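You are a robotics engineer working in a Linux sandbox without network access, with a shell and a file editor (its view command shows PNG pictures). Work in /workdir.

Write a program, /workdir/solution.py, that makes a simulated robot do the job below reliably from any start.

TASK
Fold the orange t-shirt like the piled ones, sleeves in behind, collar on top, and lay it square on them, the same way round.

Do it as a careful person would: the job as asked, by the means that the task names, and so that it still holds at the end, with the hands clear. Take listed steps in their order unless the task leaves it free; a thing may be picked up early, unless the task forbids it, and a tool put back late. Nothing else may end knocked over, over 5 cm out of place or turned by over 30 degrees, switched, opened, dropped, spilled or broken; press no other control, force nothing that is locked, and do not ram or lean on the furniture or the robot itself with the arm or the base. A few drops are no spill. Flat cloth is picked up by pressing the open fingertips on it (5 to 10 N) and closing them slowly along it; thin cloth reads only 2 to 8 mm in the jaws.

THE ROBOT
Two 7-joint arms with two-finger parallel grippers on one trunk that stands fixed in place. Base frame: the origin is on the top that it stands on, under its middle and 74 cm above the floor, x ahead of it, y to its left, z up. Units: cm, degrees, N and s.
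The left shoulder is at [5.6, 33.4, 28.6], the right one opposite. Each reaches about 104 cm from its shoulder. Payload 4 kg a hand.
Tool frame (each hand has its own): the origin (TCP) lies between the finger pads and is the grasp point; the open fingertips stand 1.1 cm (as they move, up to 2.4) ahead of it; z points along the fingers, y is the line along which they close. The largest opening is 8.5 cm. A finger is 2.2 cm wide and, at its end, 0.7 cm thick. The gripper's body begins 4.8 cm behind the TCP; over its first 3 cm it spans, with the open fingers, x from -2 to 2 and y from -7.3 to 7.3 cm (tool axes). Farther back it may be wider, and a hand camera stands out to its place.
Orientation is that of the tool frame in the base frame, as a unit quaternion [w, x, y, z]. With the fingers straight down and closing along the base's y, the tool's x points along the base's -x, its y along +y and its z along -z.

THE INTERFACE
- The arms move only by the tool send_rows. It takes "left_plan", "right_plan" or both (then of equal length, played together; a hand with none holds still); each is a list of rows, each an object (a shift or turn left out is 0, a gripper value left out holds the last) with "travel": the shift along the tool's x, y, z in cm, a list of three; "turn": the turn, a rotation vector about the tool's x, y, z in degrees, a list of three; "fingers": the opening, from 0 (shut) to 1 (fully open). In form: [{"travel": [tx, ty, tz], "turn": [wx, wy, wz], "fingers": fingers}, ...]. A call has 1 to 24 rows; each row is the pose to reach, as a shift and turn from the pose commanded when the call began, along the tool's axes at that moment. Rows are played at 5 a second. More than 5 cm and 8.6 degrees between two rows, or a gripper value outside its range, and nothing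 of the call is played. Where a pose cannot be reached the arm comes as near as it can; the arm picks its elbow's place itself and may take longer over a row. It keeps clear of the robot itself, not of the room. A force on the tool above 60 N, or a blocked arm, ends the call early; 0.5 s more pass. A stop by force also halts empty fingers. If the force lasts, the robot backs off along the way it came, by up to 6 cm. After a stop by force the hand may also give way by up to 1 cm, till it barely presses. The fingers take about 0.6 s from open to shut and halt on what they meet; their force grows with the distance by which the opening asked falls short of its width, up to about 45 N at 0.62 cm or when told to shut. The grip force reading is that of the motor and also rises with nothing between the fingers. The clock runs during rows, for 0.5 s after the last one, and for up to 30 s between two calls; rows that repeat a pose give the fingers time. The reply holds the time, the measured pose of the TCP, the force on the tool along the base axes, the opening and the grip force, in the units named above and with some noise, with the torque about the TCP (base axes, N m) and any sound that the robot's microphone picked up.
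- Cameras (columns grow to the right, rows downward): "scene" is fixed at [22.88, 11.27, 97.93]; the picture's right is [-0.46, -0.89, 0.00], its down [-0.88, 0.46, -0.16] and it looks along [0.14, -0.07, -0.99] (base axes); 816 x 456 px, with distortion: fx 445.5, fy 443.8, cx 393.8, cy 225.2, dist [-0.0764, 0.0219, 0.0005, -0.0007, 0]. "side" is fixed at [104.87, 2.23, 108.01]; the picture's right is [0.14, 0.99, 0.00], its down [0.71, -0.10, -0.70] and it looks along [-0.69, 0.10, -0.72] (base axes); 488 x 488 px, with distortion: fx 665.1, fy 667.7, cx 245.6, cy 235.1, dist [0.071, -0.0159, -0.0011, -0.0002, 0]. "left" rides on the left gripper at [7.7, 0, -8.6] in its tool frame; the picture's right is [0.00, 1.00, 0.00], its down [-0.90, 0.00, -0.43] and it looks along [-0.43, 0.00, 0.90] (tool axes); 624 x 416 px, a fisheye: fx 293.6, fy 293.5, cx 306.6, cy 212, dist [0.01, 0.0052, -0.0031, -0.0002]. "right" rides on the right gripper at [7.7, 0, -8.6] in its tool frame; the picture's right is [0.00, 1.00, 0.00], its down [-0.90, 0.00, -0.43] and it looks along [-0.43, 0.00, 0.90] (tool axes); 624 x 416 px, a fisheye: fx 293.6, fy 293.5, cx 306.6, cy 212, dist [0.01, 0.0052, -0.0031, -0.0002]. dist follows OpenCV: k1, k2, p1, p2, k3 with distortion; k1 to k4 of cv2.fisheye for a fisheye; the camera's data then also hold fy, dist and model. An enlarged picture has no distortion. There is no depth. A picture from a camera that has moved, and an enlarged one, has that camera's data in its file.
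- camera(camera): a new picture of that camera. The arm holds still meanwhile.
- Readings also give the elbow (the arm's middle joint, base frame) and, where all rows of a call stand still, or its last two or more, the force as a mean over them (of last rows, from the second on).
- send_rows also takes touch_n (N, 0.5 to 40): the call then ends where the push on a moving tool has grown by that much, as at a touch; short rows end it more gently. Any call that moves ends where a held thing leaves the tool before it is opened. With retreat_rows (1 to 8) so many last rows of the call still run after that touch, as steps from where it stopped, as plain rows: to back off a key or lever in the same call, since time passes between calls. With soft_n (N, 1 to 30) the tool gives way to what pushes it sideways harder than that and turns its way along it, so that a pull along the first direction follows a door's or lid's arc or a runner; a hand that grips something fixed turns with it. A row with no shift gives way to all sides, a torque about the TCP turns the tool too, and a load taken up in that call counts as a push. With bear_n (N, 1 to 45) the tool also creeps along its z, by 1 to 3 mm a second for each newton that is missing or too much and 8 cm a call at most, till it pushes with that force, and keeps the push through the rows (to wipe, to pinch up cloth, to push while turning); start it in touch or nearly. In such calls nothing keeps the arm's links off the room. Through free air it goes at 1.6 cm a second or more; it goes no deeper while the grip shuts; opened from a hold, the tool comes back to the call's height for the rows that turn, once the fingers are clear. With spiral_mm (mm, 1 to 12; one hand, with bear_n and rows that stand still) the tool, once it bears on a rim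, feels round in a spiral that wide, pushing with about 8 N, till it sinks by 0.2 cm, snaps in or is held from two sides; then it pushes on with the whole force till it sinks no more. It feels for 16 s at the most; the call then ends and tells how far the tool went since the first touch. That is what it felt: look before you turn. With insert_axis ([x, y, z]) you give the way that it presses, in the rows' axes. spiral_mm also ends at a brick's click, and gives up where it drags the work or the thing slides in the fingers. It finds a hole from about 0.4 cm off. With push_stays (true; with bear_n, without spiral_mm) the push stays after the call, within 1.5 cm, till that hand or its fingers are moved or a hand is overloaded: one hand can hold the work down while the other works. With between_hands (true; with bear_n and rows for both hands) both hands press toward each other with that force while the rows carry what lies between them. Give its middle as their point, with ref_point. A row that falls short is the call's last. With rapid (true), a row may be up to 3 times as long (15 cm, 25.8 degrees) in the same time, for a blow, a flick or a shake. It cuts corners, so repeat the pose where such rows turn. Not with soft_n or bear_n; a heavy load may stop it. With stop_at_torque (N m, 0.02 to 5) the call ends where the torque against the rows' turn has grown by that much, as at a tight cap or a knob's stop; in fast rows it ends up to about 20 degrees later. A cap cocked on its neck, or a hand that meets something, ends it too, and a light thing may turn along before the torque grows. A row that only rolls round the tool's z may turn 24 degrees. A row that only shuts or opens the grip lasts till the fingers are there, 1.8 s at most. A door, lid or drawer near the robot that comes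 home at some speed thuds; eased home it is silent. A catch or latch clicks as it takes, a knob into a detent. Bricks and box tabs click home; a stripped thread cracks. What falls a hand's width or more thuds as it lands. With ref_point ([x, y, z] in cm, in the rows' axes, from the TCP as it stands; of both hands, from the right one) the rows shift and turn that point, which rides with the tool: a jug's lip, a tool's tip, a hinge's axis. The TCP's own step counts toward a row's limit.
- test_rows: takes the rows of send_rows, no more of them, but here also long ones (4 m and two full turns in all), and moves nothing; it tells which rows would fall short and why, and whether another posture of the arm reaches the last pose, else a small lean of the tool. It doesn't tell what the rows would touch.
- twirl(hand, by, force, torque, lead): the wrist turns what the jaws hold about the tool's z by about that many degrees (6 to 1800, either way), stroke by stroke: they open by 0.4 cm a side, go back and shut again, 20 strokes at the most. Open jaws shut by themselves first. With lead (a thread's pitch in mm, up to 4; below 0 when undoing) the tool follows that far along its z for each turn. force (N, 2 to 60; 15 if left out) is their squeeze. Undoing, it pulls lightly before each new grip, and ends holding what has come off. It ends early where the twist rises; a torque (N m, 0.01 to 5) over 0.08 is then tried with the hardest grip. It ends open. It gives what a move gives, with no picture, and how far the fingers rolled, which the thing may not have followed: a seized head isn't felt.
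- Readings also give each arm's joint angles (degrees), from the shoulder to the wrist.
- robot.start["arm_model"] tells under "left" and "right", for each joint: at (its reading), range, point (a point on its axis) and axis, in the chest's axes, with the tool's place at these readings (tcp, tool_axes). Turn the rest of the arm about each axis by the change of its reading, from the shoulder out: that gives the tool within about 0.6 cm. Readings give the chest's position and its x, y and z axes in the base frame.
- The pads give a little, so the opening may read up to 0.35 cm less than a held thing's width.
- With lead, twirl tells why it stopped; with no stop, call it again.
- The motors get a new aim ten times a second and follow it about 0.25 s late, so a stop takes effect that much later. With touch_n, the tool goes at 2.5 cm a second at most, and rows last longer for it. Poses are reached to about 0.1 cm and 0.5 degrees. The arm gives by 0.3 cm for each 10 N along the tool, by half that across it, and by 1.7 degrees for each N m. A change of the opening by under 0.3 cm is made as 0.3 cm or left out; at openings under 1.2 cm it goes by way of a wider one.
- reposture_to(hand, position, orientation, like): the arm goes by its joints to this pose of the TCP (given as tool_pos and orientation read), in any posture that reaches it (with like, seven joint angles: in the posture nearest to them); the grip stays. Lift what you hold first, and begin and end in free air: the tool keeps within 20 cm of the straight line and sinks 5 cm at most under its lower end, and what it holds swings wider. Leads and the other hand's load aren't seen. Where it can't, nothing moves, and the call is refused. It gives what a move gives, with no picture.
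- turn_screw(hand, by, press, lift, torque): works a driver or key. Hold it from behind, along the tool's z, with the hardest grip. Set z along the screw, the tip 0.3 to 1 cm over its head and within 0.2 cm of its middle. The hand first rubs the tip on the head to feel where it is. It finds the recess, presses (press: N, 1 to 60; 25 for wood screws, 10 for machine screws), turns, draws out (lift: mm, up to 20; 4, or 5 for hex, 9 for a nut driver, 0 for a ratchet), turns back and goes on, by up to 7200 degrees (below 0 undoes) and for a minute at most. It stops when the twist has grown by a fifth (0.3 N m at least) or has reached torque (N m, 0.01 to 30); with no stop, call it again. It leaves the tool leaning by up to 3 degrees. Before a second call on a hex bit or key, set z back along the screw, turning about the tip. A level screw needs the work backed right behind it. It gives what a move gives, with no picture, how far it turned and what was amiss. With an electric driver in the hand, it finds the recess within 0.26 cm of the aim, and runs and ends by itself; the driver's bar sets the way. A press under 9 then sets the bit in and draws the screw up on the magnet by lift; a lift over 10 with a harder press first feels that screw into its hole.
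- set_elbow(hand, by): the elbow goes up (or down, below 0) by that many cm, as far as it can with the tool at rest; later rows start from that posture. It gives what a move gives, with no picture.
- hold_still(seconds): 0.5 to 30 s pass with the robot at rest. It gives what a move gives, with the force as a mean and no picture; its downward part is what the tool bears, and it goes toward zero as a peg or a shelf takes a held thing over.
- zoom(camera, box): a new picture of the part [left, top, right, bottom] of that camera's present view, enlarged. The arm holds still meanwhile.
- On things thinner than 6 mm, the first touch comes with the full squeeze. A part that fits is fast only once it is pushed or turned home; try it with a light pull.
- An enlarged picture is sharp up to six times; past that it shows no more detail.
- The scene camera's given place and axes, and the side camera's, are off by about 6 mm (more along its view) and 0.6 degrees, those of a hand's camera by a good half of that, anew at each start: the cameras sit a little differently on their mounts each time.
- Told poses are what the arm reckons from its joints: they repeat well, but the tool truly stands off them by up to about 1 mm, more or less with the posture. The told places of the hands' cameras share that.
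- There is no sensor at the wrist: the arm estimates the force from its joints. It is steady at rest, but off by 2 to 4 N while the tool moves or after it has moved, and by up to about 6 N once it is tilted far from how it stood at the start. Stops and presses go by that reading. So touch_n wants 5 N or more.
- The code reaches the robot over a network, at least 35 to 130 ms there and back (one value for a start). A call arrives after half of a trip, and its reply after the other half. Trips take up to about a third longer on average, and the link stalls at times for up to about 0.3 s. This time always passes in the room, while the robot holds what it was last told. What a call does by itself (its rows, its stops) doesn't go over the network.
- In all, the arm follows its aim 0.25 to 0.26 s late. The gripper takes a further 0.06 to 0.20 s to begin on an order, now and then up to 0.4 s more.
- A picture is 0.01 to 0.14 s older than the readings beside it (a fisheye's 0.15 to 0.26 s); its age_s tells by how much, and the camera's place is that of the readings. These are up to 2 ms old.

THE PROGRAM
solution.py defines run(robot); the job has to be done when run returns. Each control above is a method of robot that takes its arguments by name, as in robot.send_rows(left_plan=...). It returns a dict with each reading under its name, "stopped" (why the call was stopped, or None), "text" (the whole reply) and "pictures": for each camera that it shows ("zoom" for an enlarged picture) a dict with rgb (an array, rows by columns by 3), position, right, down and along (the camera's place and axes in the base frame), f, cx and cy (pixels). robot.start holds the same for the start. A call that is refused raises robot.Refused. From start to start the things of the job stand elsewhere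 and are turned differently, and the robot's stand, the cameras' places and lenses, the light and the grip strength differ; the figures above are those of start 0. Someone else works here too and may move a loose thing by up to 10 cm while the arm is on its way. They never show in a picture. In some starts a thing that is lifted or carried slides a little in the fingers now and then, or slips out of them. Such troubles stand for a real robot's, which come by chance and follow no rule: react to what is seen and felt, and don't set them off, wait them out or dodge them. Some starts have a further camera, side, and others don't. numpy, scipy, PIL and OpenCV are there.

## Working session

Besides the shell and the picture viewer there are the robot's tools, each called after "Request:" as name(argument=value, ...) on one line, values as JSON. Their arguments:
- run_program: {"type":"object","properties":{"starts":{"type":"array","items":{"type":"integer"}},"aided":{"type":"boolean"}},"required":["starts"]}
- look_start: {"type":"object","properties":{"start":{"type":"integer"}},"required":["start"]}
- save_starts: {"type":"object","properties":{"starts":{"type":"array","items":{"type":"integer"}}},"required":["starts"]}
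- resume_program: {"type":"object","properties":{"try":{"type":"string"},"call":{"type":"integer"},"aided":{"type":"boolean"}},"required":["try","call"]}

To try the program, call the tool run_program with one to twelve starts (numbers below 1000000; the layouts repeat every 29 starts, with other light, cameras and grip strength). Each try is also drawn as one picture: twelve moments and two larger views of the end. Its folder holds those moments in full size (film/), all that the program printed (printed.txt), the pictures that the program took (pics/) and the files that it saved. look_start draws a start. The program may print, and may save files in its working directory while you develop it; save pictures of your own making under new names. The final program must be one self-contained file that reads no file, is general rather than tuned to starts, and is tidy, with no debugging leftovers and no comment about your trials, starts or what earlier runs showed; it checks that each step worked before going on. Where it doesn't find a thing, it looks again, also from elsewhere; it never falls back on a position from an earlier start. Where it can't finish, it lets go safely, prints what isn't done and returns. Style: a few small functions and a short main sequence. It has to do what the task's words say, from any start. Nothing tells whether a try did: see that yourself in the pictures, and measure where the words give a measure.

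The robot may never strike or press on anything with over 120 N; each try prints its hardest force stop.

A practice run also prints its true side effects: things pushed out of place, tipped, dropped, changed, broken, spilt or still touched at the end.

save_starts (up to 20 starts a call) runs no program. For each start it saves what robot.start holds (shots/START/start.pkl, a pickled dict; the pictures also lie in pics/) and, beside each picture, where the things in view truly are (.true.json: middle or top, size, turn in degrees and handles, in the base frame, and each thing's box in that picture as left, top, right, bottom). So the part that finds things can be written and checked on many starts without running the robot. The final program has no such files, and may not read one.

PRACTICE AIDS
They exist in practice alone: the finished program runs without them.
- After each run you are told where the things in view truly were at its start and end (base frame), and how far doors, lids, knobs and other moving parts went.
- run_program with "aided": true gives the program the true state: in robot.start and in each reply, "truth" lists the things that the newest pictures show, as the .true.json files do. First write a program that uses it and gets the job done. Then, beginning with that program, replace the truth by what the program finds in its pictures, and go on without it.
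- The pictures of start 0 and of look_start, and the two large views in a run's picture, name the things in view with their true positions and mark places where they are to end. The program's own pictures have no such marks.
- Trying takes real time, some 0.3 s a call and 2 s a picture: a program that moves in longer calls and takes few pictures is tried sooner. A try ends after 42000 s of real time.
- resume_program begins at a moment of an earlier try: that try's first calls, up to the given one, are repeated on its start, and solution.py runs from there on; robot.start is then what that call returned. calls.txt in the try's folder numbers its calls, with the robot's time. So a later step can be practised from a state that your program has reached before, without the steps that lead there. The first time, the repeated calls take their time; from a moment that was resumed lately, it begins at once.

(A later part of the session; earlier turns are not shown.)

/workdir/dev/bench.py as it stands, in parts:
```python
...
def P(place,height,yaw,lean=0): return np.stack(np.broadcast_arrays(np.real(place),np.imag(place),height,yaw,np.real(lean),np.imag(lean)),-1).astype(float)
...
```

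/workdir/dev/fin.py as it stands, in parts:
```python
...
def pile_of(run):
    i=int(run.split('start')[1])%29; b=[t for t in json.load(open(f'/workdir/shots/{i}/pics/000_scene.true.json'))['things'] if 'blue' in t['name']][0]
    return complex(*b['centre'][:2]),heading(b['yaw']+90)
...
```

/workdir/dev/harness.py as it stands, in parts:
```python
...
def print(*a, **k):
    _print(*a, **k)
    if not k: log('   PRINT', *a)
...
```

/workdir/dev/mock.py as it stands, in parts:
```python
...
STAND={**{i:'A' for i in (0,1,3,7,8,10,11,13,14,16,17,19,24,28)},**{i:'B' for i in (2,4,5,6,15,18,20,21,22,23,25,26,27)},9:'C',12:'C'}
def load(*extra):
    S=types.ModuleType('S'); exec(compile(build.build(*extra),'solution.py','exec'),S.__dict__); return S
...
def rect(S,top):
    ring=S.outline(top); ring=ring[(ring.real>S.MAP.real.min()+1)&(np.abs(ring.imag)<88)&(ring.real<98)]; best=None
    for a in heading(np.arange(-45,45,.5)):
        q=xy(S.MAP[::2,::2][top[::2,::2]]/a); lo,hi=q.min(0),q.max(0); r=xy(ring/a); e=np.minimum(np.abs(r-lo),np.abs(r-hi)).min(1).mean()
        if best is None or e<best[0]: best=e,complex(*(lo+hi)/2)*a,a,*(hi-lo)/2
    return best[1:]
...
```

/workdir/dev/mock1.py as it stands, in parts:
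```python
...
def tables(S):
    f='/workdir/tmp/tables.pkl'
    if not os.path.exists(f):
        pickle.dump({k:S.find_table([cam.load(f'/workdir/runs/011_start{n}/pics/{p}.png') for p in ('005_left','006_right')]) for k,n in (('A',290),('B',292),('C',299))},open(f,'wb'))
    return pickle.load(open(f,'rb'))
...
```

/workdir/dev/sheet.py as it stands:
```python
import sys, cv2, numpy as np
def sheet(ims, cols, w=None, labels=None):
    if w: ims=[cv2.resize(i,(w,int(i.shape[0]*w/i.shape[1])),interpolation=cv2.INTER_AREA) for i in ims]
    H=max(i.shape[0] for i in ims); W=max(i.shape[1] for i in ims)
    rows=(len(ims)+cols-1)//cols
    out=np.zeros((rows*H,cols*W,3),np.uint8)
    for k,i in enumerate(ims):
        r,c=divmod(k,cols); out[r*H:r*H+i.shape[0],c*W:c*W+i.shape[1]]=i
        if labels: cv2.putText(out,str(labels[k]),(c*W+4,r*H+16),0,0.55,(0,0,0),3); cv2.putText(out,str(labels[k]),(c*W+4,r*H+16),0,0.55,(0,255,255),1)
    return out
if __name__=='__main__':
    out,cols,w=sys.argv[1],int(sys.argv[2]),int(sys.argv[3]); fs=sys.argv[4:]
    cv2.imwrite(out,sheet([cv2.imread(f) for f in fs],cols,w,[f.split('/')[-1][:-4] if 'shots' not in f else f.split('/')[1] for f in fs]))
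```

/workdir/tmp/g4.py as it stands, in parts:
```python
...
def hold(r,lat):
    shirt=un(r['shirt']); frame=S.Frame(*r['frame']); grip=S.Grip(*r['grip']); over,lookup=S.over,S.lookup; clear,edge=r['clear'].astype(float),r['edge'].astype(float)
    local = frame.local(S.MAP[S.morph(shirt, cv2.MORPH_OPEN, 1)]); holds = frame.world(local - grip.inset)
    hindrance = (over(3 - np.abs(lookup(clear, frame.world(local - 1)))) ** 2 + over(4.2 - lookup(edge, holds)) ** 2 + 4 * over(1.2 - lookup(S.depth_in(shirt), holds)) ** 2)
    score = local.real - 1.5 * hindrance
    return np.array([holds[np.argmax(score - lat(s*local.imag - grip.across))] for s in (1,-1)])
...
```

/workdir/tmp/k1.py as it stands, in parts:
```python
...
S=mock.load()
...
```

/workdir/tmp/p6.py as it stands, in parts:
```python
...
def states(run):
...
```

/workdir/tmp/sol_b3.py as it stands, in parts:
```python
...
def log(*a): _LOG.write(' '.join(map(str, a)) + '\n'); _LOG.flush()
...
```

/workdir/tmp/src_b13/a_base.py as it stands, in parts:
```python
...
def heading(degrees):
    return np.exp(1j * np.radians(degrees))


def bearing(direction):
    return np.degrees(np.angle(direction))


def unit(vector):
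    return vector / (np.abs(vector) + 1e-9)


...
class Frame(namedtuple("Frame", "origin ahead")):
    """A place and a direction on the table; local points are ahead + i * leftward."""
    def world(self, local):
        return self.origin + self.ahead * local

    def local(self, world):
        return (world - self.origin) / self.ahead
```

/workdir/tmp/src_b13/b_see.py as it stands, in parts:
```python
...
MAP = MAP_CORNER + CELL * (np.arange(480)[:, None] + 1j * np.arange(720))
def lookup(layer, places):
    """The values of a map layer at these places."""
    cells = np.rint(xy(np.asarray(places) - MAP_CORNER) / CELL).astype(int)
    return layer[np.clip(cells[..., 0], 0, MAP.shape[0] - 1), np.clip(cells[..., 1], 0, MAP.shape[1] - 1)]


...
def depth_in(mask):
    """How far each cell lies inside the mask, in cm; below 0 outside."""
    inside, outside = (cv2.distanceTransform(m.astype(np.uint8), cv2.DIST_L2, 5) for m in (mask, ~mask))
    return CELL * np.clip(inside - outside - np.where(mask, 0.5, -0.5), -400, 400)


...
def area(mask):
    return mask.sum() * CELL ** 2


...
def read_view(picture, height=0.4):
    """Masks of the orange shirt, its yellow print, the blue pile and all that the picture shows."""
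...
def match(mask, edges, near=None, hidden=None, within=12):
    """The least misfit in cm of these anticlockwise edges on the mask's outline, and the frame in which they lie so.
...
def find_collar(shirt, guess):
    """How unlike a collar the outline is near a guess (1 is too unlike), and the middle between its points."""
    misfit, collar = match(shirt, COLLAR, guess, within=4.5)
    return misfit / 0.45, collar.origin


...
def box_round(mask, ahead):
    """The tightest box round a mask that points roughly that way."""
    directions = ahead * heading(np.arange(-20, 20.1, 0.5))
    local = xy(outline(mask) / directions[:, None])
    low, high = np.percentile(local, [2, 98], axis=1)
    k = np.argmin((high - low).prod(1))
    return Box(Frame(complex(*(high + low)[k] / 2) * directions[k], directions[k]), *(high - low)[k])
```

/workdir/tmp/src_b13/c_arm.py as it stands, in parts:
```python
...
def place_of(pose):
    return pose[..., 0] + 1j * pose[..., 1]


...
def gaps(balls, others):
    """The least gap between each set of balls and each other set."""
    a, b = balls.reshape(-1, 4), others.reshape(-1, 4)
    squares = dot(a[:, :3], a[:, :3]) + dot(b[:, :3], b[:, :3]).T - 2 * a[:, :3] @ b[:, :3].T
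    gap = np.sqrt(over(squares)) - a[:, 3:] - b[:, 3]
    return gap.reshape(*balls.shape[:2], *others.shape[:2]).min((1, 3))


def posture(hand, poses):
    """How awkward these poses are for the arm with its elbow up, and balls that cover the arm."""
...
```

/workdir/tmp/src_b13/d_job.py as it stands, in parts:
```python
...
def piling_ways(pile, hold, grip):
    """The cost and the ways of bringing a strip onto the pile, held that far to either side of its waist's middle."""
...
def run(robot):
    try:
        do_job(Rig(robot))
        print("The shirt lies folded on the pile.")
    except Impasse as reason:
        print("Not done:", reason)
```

```bash
cd /workdir && cat > tmp/p12.py <<'E'
import sys; sys.path.insert(0,'/workdir/dev'); sys.path.insert(0,'/workdir/tmp')
from k1 import *
ST=pickle.load(open('/workdir/tmp/states.pkl','rb'))
def job(run):
    out=[]; seq=ST[run]; o,a=pile_of(run)
    if (a.real>0) and int(run.split('start')[1])%29 not in (9,12): a=-a
    for i,s in enumerate(seq):
        if not s[2] or seq[i-1][2]: continue
        j=i-1
        while j>0 and seq[j][3]<620: j-=1
        sv=S.read_view(load(seq[j][0]),.6); lem=S.MAP[sv.printed].mean(); c=S.MAP[sv.shirt].mean()
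        strip=S.box_round(sv.shirt,S.unit(lem-c)); strip=S.box_round(sv.shirt,strip.frame.ahead); pile=S.Frame(o,a); hold=S.Frame(strip.frame.world(strip.length/2+S.WAIST),strip.frame.ahead); t=''
        for g in (5.5,6.2,7):
            cost,w=S.piling_ways(pile,hold,g); (s1,b1),(s2,b2)=(S.posture(h,w[h]) for h in S.HANDS); gap=S.gaps(b1,b2).diagonal()
            inward=S.unit(S.place_of(w['right'][0]-w['left'][0])); t+=' | %.0f gap %.1f/%.1f roll %.0f %.0f'%(cost,gap[0],gap.min(),(complex(*w['left'][0,4:])/inward).real,-(complex(*w['right'][0,4:])/inward).real)
        out.append('%s L%d (%.0f,%.0f) %.0f'%(run,int(run.split('start')[1])%29,hold.origin.real,hold.origin.imag,S.bearing(hold.ahead))+t)
    return out
if __name__=='__main__':
    runs=[r for r in ST if r>='022' and int(r.split('start')[1])%29 in (15,23,26,21,22,27,4,2,6)]
    with Pool(2) as P: print('\n'.join(sum(P.map(job,runs,1),[])))
E
python3 tmp/p12.py; grep -E 'pile_up/(pinch|hang)' runs/024_start577/log.txt | grep -v TRUTH | cut -c1-330
```

```text
022_start499 L6 (36,-19) -89 | 20 gap 2.8/2.8 roll 10 20 | 19 gap 2.4/2.4 roll 0 30 | 7 gap 3.6/3.6 roll 0 20
022_start508 L15 (30,-29) 113 | 64 gap 2.4/2.4 roll 40 -10 | 61 gap 1.5/1.5 roll 40 -20 | 39 gap 1.7/1.7 roll 30 -20
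023_start526 L4 (34,-24) -101 | 16 gap 2.9/2.9 roll 10 20 | 13 gap 3.2/3.2 roll 10 20 | 11 gap 3.6/3.6 roll -10 30
023_start528 L6 (33,-16) -100 | 15 gap 2.6/2.6 roll 0 30 | 13 gap 4.0/4.0 roll 0 30 | 7 gap 3.6/3.6 roll 0 20
023_start537 L15 (28,-25) 117 | 65 gap 2.4/2.4 roll 40 -10 | 38 gap 1.5/1.5 roll 40 -20 | 21 gap 2.8/2.8 roll 40 -20
023_start543 L21 (33,-29) -111 | 14 gap 3.9/3.9 roll 30 10 | 14 gap 4.2/4.2 roll 30 10 | 11 gap 3.2/3.2 roll -10 30
023_start543 L21 (35,-27) -101 | 20 gap 2.2/2.2 roll 10 20 | 19 gap 2.0/2.0 roll 0 20 | 10 gap 3.5/3.5 roll -10 30
023_start545 L23 (34,-22) 178 | 22 gap 2.4/2.4 roll 40 -10 | 15 gap 3.7/3.7 roll 40 -10 | 13 gap 3.6/3.6 roll 30 -10
023_start548 L26 (30,-27) -90 | 74 gap 0.6/0.6 roll 0 20 | 66 gap 0.9/0.9 roll 0 20 | 52 gap 1.7/1.7 roll -10 20
024_start553 L2 (35,-23) -99 | 16 gap 2.6/2.6 roll 0 30 | 15 gap 3.3/3.3 roll 20 10 | 10 gap 3.6/3.6 roll 0 20
024_start566 L15 (28,-23) 142 | 54 gap 2.4/2.4 roll 40 -10 | 37 gap 1.5/1.5 roll 40 -20 | 19 gap 2.8/2.8 roll 40 -20
024_start566 L15 (33,-27) 108 | 87 gap 0.6/0.6 roll 30 -10 | 62 gap 2.0/2.0 roll 30 -10 | 49 gap 1.7/1.7 roll 20 -10
024_start572 L21 (36,-28) -104 | 18 gap 2.4/2.4 roll 10 20 | 19 gap 2.0/2.0 roll 0 20 | 9 gap 3.1/3.1 roll 0 20
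024_start573 L22 (34,-24) -102 | 21 gap 2.5/2.5 roll 0 30 | 24 gap 2.0/2.0 roll -10 30 | 12 gap 3.6/3.6 roll -10 30
024_start574 L23 (32,-25) 142 | 28 gap 2.4/2.4 roll 40 -10 | 24 gap 3.7/3.7 roll 40 -10 | 17 gap 2.8/2.8 roll 40 -20
024_start577 L26 (31,-27) -90 | 74 gap 0.6/0.6 roll 0 20 | 63 gap 1.0/1.0 roll 0 20 | 52 gap 1.7/1.7 roll -10 20
024_start577 L26 (33,-25) -75 | 79 gap 0.4/0.4 roll 0 20 | 93 gap 0.1/0.1 roll -10 20 | 52 gap 1.7/1.7 roll -10 20
024_start578 L27 (36,-20) -91 | 19 gap 2.6/2.6 roll 0 30 | 22 gap 2.3/2.3 roll 0 30 | 12 gap 3.6/3.6 roll 0 20
025_start595 L15 (36,-21) -97 | 51 gap 4.1/4.1 roll 20 20 | 49 gap 3.6/3.6 roll 10 20 | 46 gap 3.6/3.6 roll 0 20
025_start595 L15 (33,-20) 176 | 22 gap 2.4/2.4 roll 40 -10 | 14 gap 3.7/3.7 roll 40 -10 | 11 gap 3.6/3.6 roll 30 -10
025_start595 L15 (27,-23) 127 | 69 gap 2.4/2.4 roll 40 -10 | 39 gap 1.5/1.5 roll 40 -20 | 22 gap 2.8/2.8 roll 40 -20
025_start603 L23 (29,-23) 118 | 45 gap 2.4/2.4 roll 40 -10 | 38 gap 1.5/1.5 roll 40 -20 | 18 gap 2.8/2.8 roll 40 -20
025_start603 L23 (33,-20) 174 | 22 gap 2.4/2.4 roll 40 -10 | 15 gap 3.7/3.7 roll 40 -10 | 11 gap 3.6/3.6 roll 30 -10
025_start606 L26 (30,-30) -91 | 85 gap 0.2/0.2 roll 0 20 | 94 gap 0.0/0.0 roll 0 20 | 54 gap 1.7/1.7 roll -10 20
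101 t187.0 w3682 pile_up/pinch/press_and_close  | l [25.8,-27,2,0,0.1,-0.1] F[-1,2,-1] w6.01 ff0 q[68,59,-8,61,8,61,-76] | r [36.7,-27,2.4,0.1,-19.9,0.1] F[1,-2,0] w6.01 ff0 q[12,40,6,111,-8,50,-0]
102 t189.1 w3736 pile_up/pinch/press_and_close  | l [25.8,-27.1,-0.1,0,0.1,-0.1] F[-1,3,0] w6.03 ff0 q[68,60,-8,62,8,59,-76] !! stopped in row 1 (left hand): TOUCH li 
103 t190.8 w3800 pile_up/pinch/press_and_close  | r [36.7,-27,0.8,0.2,-20,-0] F[0,-3,4] w6.01 ff0 q[12,42,6,111,-8,48,-0] !! stopped in row 1 (right hand): the force on the tool changed by as much as was asked (hand on the other arm);  
104 t192.9 w3889 pile_up/pinch/press_and_close  | l [25.9,-27.2,0.4,0.1,-0.6,-0.3] F[-2,2,9] w0.8 ff14 q[68,60,-8,61,8,59,-76] | r [36.9,-27,0.8,0.2,-19.7,-0] F[0,-0,-2] w0.32 ff6 q[12,42,6,111,-8,48,-0]
105 t196.3 w3997 pile_up/hang/carry  | l [20.2,-7.3,31,-47.9,-0.6,-16.1] F[-1,1,0] w0.71 ff12 q[45,6,-22,98,-5,62,-17] | r [27,-14.6,31.5,-47.7,-29.3,14.7] F[1,-1,-1] w0.32 ff6 q[24,12,11,97,-23,97,-58]
106 t199.6 w4095 pile_up/hang/carry  | l [14.9,16.1,29,-114.4,-27.1,-1.1] F[1,-0,1] w0.71 ff11 q[29,0,-5,112,-16,90,84] | r [10.6,6.9,29.1,-114.8,-30,49.2] F[5,1,-1] w0.32 ff6 q[37,6,-2,133,-72,61,-104]
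234 t430.5 w6970 pile_up/pinch/press_and_close  | l [27.5,-25.1,2,16.9,0.5,-1] F[-5,30,6] w6.01 ff0 q[72,56,5,67,-5,56,-84] | r [38.1,-24.3,2.2,15.5,-19,-4] F[5,-29,-8] w6.03 ff0 q[13,41,-2,107,0,52,1]
235 t431.9 w6988 pile_up/pinch/press_and_close  | l [27.6,-25.8,1.9,17.9,1.2,-1.7] F[-1,-1,0] w6.01 ff0 q[72,56,5,66,-5,56,-85] !! stopped in row 1 (left hand): the force on the tool changed by as much as was asked (hand on the other arm); t 
236 t433.8 w7017 pile_up/pinch/press_and_close  | r [38.2,-23.8,0.2,14.9,-19.1,-5.1] F[-0,-1,4] w6.03 ff0 q[15,44,-1,106,1,49,-1] !! stopped in row 1 (right hand): TOUCH l 
237 t435.4 w7066 pile_up/pinch/press_and_close  | l [27.8,-25.7,1.9,17.2,0.9,-1.1] F[0,0,-1] w0.0 ff23 q[72,56,5,65,-4,57,-84] | r [38.4,-23.8,0.7,15.2,-18.8,-5.1] F[0,-2,15] w0.88 ff13 q[15,43,-1,106,1,50,-1]
238 t439.2 w7240 pile_up/pile_up/pinch  | l [27.8,-25.7,4.9,17.2,1,-1] F[-2,1,0] w6.03 ff0 q[56,59,-33,63,32,65,-105]
239 t440.0 w7271 pile_up/pinch/press_and_close  | l [28.8,-26,2.1,15.1,0.6,0.1] F[-3,-1,6] w6.03 ff0 q[56,62,-32,60,32,65,-102]
240 t441.8 w7339 pile_up/pinch/press_and_close  | l [28.7,-26.2,0.4,15.3,2.1,0] F[-1,-2,0] w6.03 ff0 q[57,63,-30,61,33,63,-104] !! stopped in row 1 (left hand): the force on the tool changed by as much as was asked (hand on the other arm); t 
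241 t443.9 w7399 pile_up/pinch/press_and_close  | l [28.9,-26.2,0.5,15.3,2,0.3] F[-1,-0,3] w0.43 ff30 q[57,63,-30,61,32,63,-103]
242 t448.0 w7507 pile_up/hang/carry  | l [20.8,-6,31.5,-40.3,0.9,-16.1] F[0,2,-2] w0.43 ff30 q[6,11,-68,98,6,62,-34] | r [27.7,-12.4,31.4,-40.3,-26.4,18.5] F[2,-0,-1] w0.64 ff24 q[14,11,-2,98,-24,92,-53]
243 t451.6 w7588 pile_up/hang/carry  | l [14.9,16.1,28.9,-114.9,-26.9,-0.8] F[-2,0,-2] w0.43 ff30 q[-30,42,-109,111,13,87,28] | r [10.6,6.9,28.7,-114.9,-30.1,48.8] F[3,1,-2] w0.64 ff23 q[28,6,-12,133,-72,60,-105]
```

```bash
cd /workdir && cat > tmp/q1.py <<'E'
import sys; sys.path.insert(0,'/workdir/dev'); sys.path.insert(0,'/workdir/tmp')
from k1 import *
from mock import STAND
ST=pickle.load(open('/workdir/tmp/states.pkl','rb')); T=pickle.load(open('/workdir/tmp/tables.pkl','rb')); EDGE={k:S.depth_in(v[0]) for k,v in T.items()}
def job(a):
    run,f=a; v=S.read_view(load(f)); hidden=EDGE[STAND[int(run.split('start')[1])%29]]<.5
    mis,whole=S.match(v.shirt,S.SKIRT+S.YOKE); sk,skirt=S.match(v.shirt,S.SKIRT,None,hidden)
    lem=S.MAP[v.printed].mean() if v.printed.any() else np.nan
    return dict(run=run,f=f,shirt=np.packbits(v.shirt),printed=np.packbits(v.printed),mis=mis,whole=tuple(whole),sk=sk,skirt=tuple(skirt),collar=S.find_collar(v.shirt,whole)[0],lem=whole.local(lem),pa=S.area(v.printed),area=S.area(v.shirt))
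if __name__=='__main__':
    jobs=[(r,s[0]) for r,q in ST.items() for s in q if s[3]>600 and not s[2]]; print(len(jobs))
    with Pool(2) as P: out=P.map(job,jobs,4)
    pickle.dump(out,open('/workdir/tmp/open.pkl','wb'))
    fl=[o for o in out if o['mis']<1 and o['sk']<.74 and o['collar']<.9 and o['pa']>10]; L=np.array([o['lem'] for o in fl]); print(len(fl),np.median(L.real),np.median(L.imag))
    for o in sorted(fl,key=lambda o:-abs(o['lem']-np.median(L.real)))[:25]: print(o['run'],os.path.basename(o['f']),np.round(o['lem'],1),'%.2f %.2f %.2f pa %.0f'%(o['mis'],o['sk'],o['collar'],o['pa']))
E
time python3 tmp/q1.py
```

```text
534
92 -13.362063702953744 0.07387095254529569
025_start603 263_right.png (-11.5-6.8j) 0.92 0.45 0.80 pa 31
023_start548 218_right.png (-16.1-5j) 0.77 0.45 0.62 pa 48
023_start548 216_right.png (-16-4.9j) 0.76 0.46 0.60 pa 47
025_start597 316_left.png (-13.4-4.3j) 0.61 0.37 0.69 pa 43
025_start595 228_right.png (-14.4-3.3j) 0.95 0.65 0.28 pa 49
025_start581 062_left.png (-14.4-3j) 0.90 0.45 0.64 pa 48
023_start522 075_left.png (-15.3+1.6j) 0.74 0.51 0.33 pa 47
025_start581 194_left.png (-13.1+2.5j) 0.88 0.68 0.26 pa 46
024_start566 236_right.png (-12.6-2.3j) 0.62 0.33 0.64 pa 41
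024_start560 241_left.png (-12.9-2.3j) 0.72 0.49 0.59 pa 46
019_start414 150_left.png (-13.5+2.3j) 0.68 0.47 0.31 pa 47
025_start581 235_left.png (-12.7+2.2j) 0.45 0.43 0.51 pa 48
021_start439 097_right.png (-14+2.1j) 0.84 0.53 0.17 pa 46
023_start534 120_left.png (-12.7+2j) 0.49 0.44 0.31 pa 46
024_start560 369_left.png (-14.8-1.5j) 0.55 0.40 0.31 pa 47
024_start572 099_right.png (-14.7+1.5j) 0.68 0.43 0.26 pa 44
024_start574 096_right.png (-14.6-1.5j) 0.84 0.53 0.23 pa 47
021_start439 115_right.png (-13.3+1.9j) 0.56 0.34 0.26 pa 47
021_start455 274_right.png (-13.7-1.9j) 0.69 0.41 0.35 pa 49
025_start581 207_left.png (-14.4+1.6j) 0.68 0.40 0.27 pa 44
023_start538 074_left.png (-15.2-0.4j) 0.84 0.45 0.33 pa 49
022_start508 095_right.png (-15.1+0.3j) 0.82 0.53 0.24 pa 48
024_start577 224_right.png (-13.3+1.7j) 0.83 0.52 0.25 pa 53
021_start462 134_right.png (-13+1.6j) 0.72 0.41 0.27 pa 49
021_start445 233_left.png (-12.8-1.5j) 0.83 0.49 0.46 pa 47
real	1m14.377s
user	2m1.125s
sys	0m24.320s
```

```bash
cd /workdir && cat > tmp/q2.py <<'E'
import sys; sys.path.insert(0,'/workdir/dev'); sys.path.insert(0,'/workdir/tmp')
from k1 import *
O=pickle.load(open('/workdir/tmp/open.pkl','rb')); un=lambda b:np.unpackbits(b).reshape(S.MAP.shape)>0
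PRINT=-13.4
CORE=np.add.outer(np.linspace(-4,-37,12),[-8j,-4j,0,4j,8j]).ravel()
BEYOND=np.add.outer([4,-46],[-6j,0,6j]).ravel()
def by_print(shirt,printed):
    ways=heading(np.arange(0,360,3))[:,None]; fr=S.Frame(S.MAP[printed].mean()-PRINT*ways,ways); D=S.depth_in(shirt)
    d=S.lookup(D,fr.world(CORE)); o=S.lookup(D,fr.world(BEYOND)); k=np.argmax(np.clip(d,-4,8).mean(1)-.5*np.maximum(o,-2).mean(1))
    return S.Frame(fr.origin[k,0],ways[k,0]),(d[k]>0).mean(),(d[k,:30]>0).mean(),o[k].max()
R=[]
for o in O:
    if o['pa']<10: continue
    sh,pr=un(o['shirt']),un(o['printed']); f,c,cu,out=by_print(sh,pr); wid=np.ptp(f.local(S.MAP[sh]).imag)
    flat=o['mis']<1 and o['sk']<.74 and o['collar']<.9 and abs(o['lem']-PRINT)<2.8
    prev=R[-1] if R and R[-1]['run']==o['run'] else None
    o.update(fr=f,c=c,cu=cu,out=out,flat=flat,col=S.find_collar(sh,f)[0],tucked=bool(prev and (prev['flat'] or prev['tucked']) and o['area']<prev['area'] and abs(prev['fr'].origin-f.origin)<9 and abs(prev['fr'].ahead-f.ahead)<.4)); R.append(o)
R=[o for o in R if not o['flat'] and not o['tucked']]; R.sort(key=lambda o:-o['c']); print(len(R))
a,b=map(int,sys.argv[1:3]); ims=[];labs=[]
for o in R[a:b]:
    f=o['fr']; im=rect(load(o['f']),f.world(-20),f.ahead,.5,3,28); cv2.rectangle(im,(84-24,84-48),(84+24,84+51),(255,0,0),1); ims.append(im); labs.append('%.2f %.1f %.1f%s'%(o['c'],o['out'],o['col'],'H'*int(o['sk']<.74)))
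cv2.imwrite('/workdir/tmp/a.png',sheet(ims,11,None,labs))
E
python3 tmp/q2.py 0 121
```

```text
147
```

View /workdir/tmp/a.png

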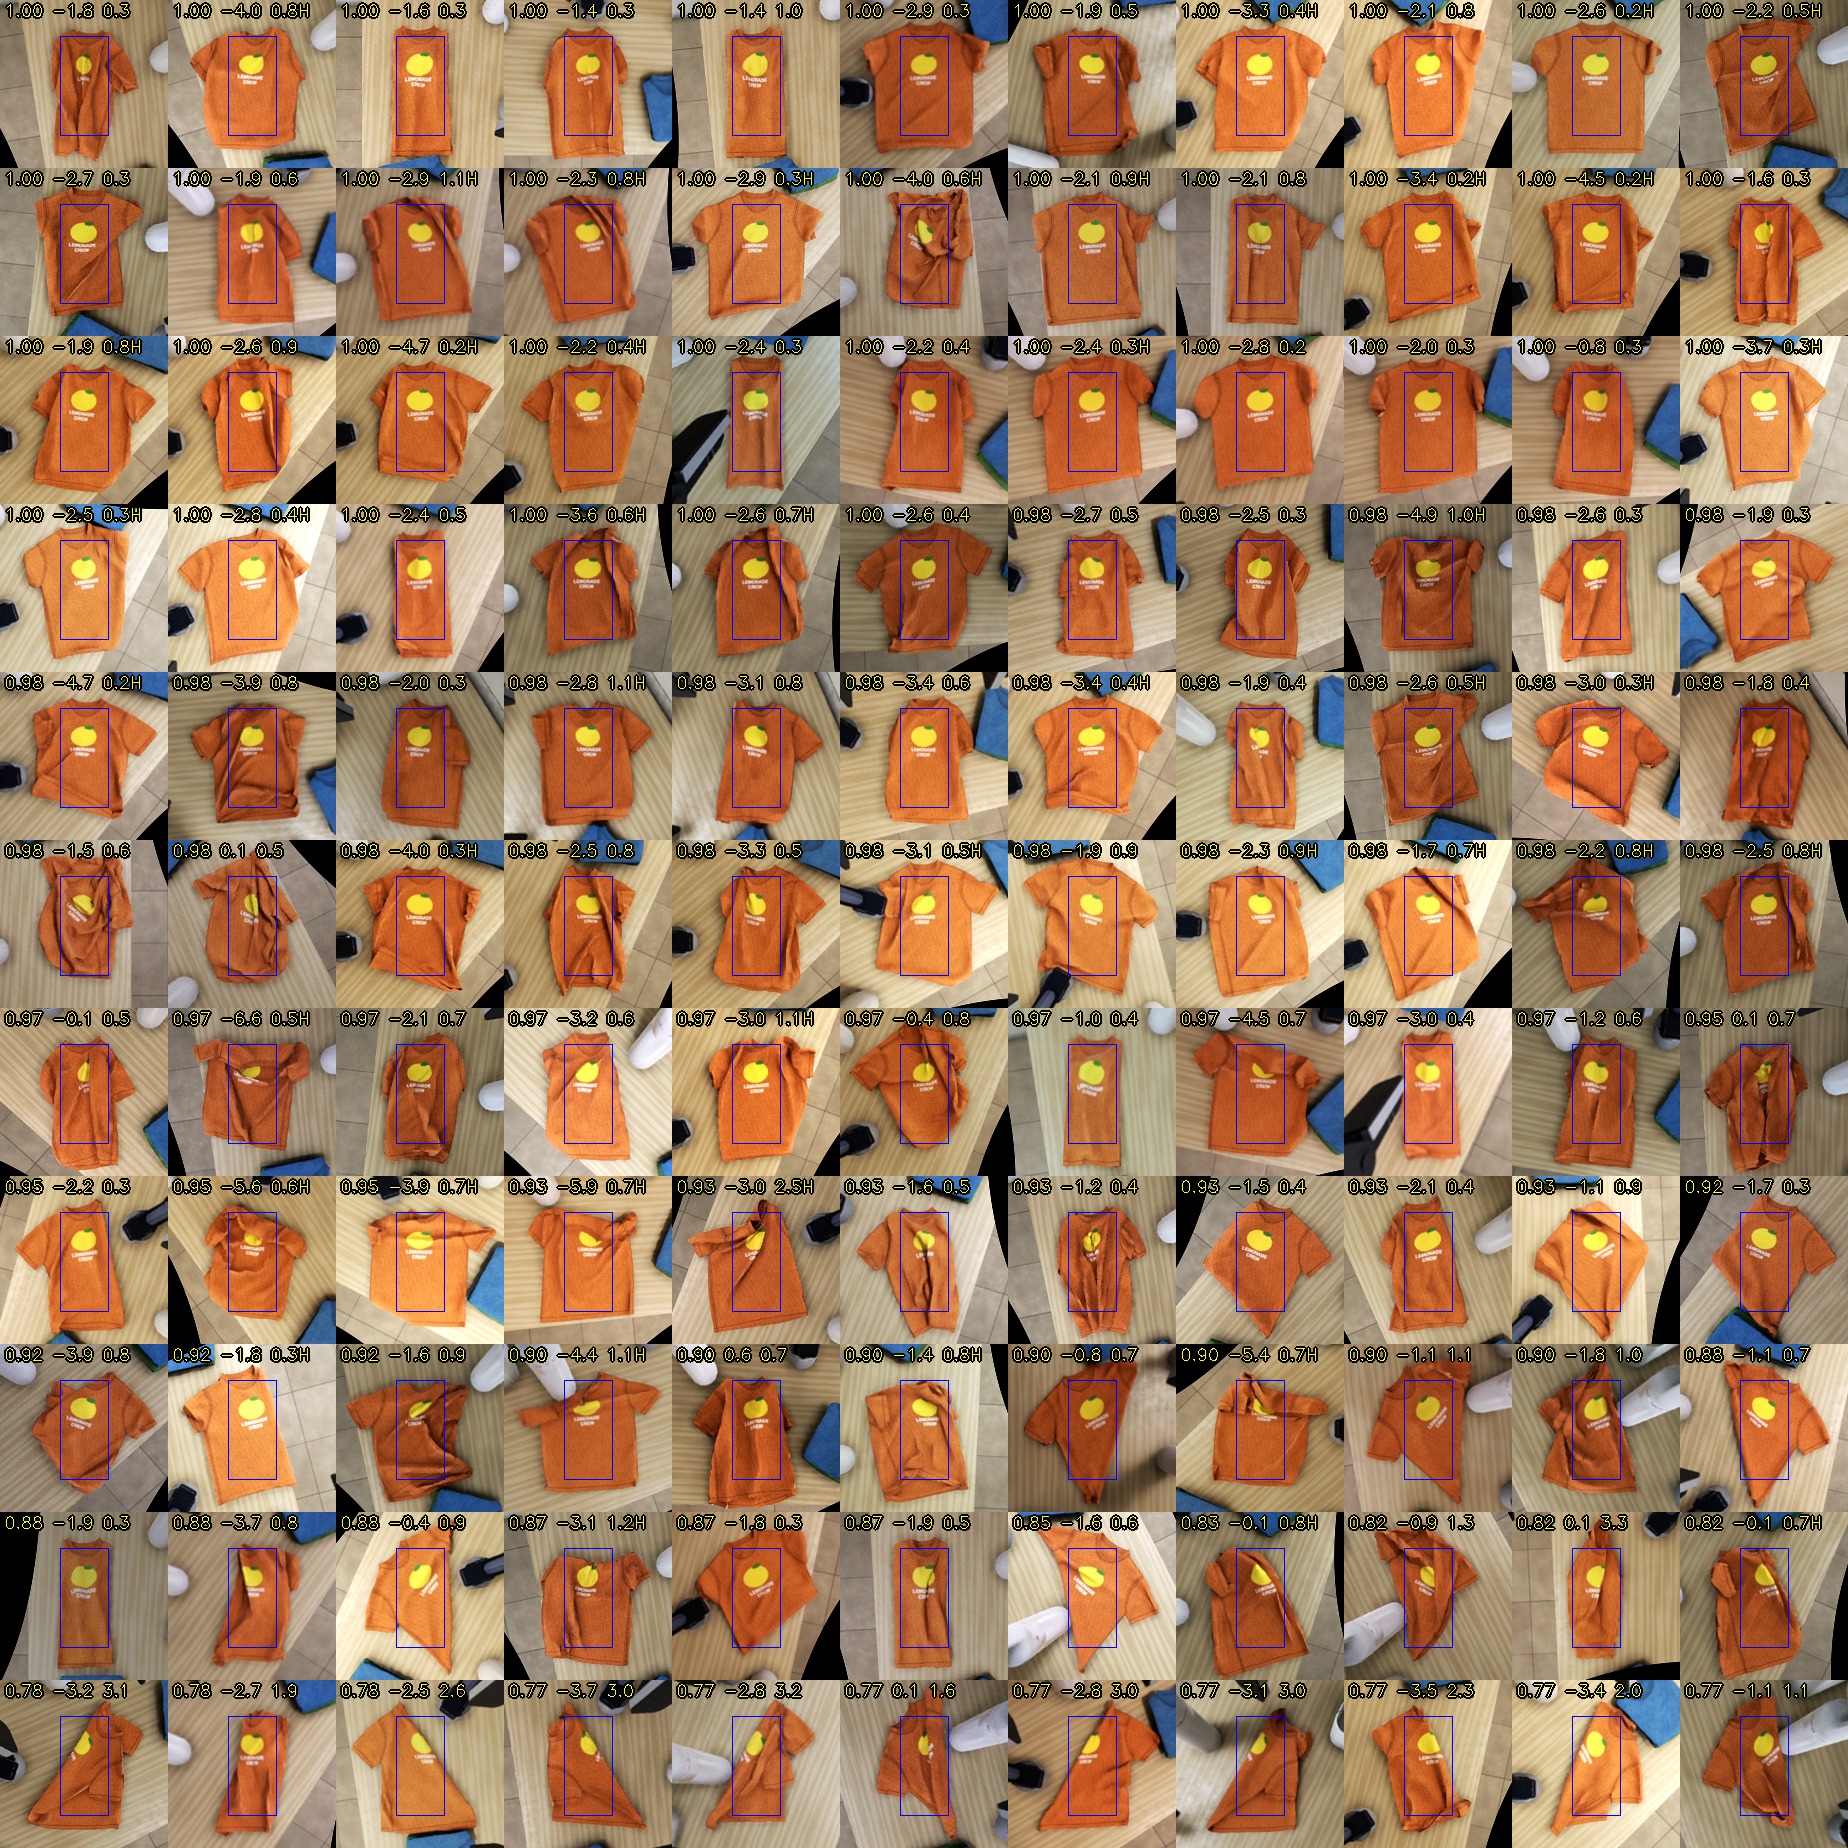

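```bash
cd /workdir && cat > tmp/q3.py <<'E'
"""before and after pictures of each spread in harness runs, by grip"""
import sys; sys.path.insert(0,'/workdir/dev'); sys.path.insert(0,'/workdir/tmp')
from k1 import *
O={o['f']:o for o in pickle.load(open('/workdir/tmp/open.pkl','rb'))}; un=lambda b:np.unpackbits(b).reshape(S.MAP.shape)>0
out=[]
for d in sorted(glob.glob('/workdir/runs/02[1-4]_start*')):
    run=os.path.basename(d); F=[f for f in sorted(glob.glob(d+'/pics/*.png')) if not os.path.basename(f).startswith('000')]; k=0; last=None; cur=None
    for l in open(d+'/log.txt'):
        m=re.match(r'(\d+) t\S+ w\d+ (\S+) (left|right|side|scene)( TRUTH.*|$)',l.rstrip())
        H=re.findall(r'\| (l|r) \[([^]]*)\] F\[[^]]*\] w(\S+) ff(\d+)',l); P=np.array([[float(x) for x in h[1].split(',')] for h in H])
        if m and k<len(F):
            f=F[k]; k+=1
            if 'look_for_shirt' in m[2]:
                if cur and 'end' in cur: cur['after']=f; out.append(cur); cur=None
                last=f
            elif cur and m[3] in('side','scene'): cur.setdefault(m[3],[]).append(f)
        if 'spread/pinch/press' in l and len(H)==2: cur=dict(run=run,before=last,hold=P,w=[float(h[2]) for h in H])
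        if cur and 'spread/hang/carry' in l and len(H)==2: cur['hang']=P
        if cur and 'spread/carry' in l and len(H)==2: cur['end']=P
pickle.dump(out,open('/workdir/tmp/spreads.pkl','wb'))
want=sys.argv[1]; ims=[];labs=[]
for o in out:
    z=o['hang'][:,2].mean(); kind='S' if z<41.5 else 'N' if abs(S.place_of(o['hold'][0]-o['hold'][1]))<16 else 'H'
    if kind!=want: continue
    e=S.place_of(o['end']).mean(); a=S.unit(e-S.place_of(o['hang']).mean()); h=S.place_of(o['hold'])
    b=rect(load(o['before']),h.mean(),1,.5,1,40) ; v=S.read_view(load(o['before'])); c=S.MAP[v.shirt].mean(); a0=S.unit((h[0]-h[1])*1j); a0*=np.sign(((h.mean()-c)/a0).real)
    b=rect(load(o['before']),h.mean()-17*a0,a0,.5,3,29)
    for p in h: q=(p-h.mean()+17*a0)/a0; cv2.circle(b,(round(87-3*q.imag),round(87-3*q.real)),3,(255,0,0),-1)
    ims+=[b,rect(load(o['after']),e-17*a,a,.5,3,29)]; labs+=[o['run'][1:3]+o['run'][-4:]+' %.0f'%abs(h[0]-h[1]),os.path.basename(o['after'])[:3]]
print(len(ims)//2); cv2.imwrite('/workdir/tmp/a.png',sheet(ims,10,None,labs))
E
python3 tmp/q3.py S
```

```text
26
```

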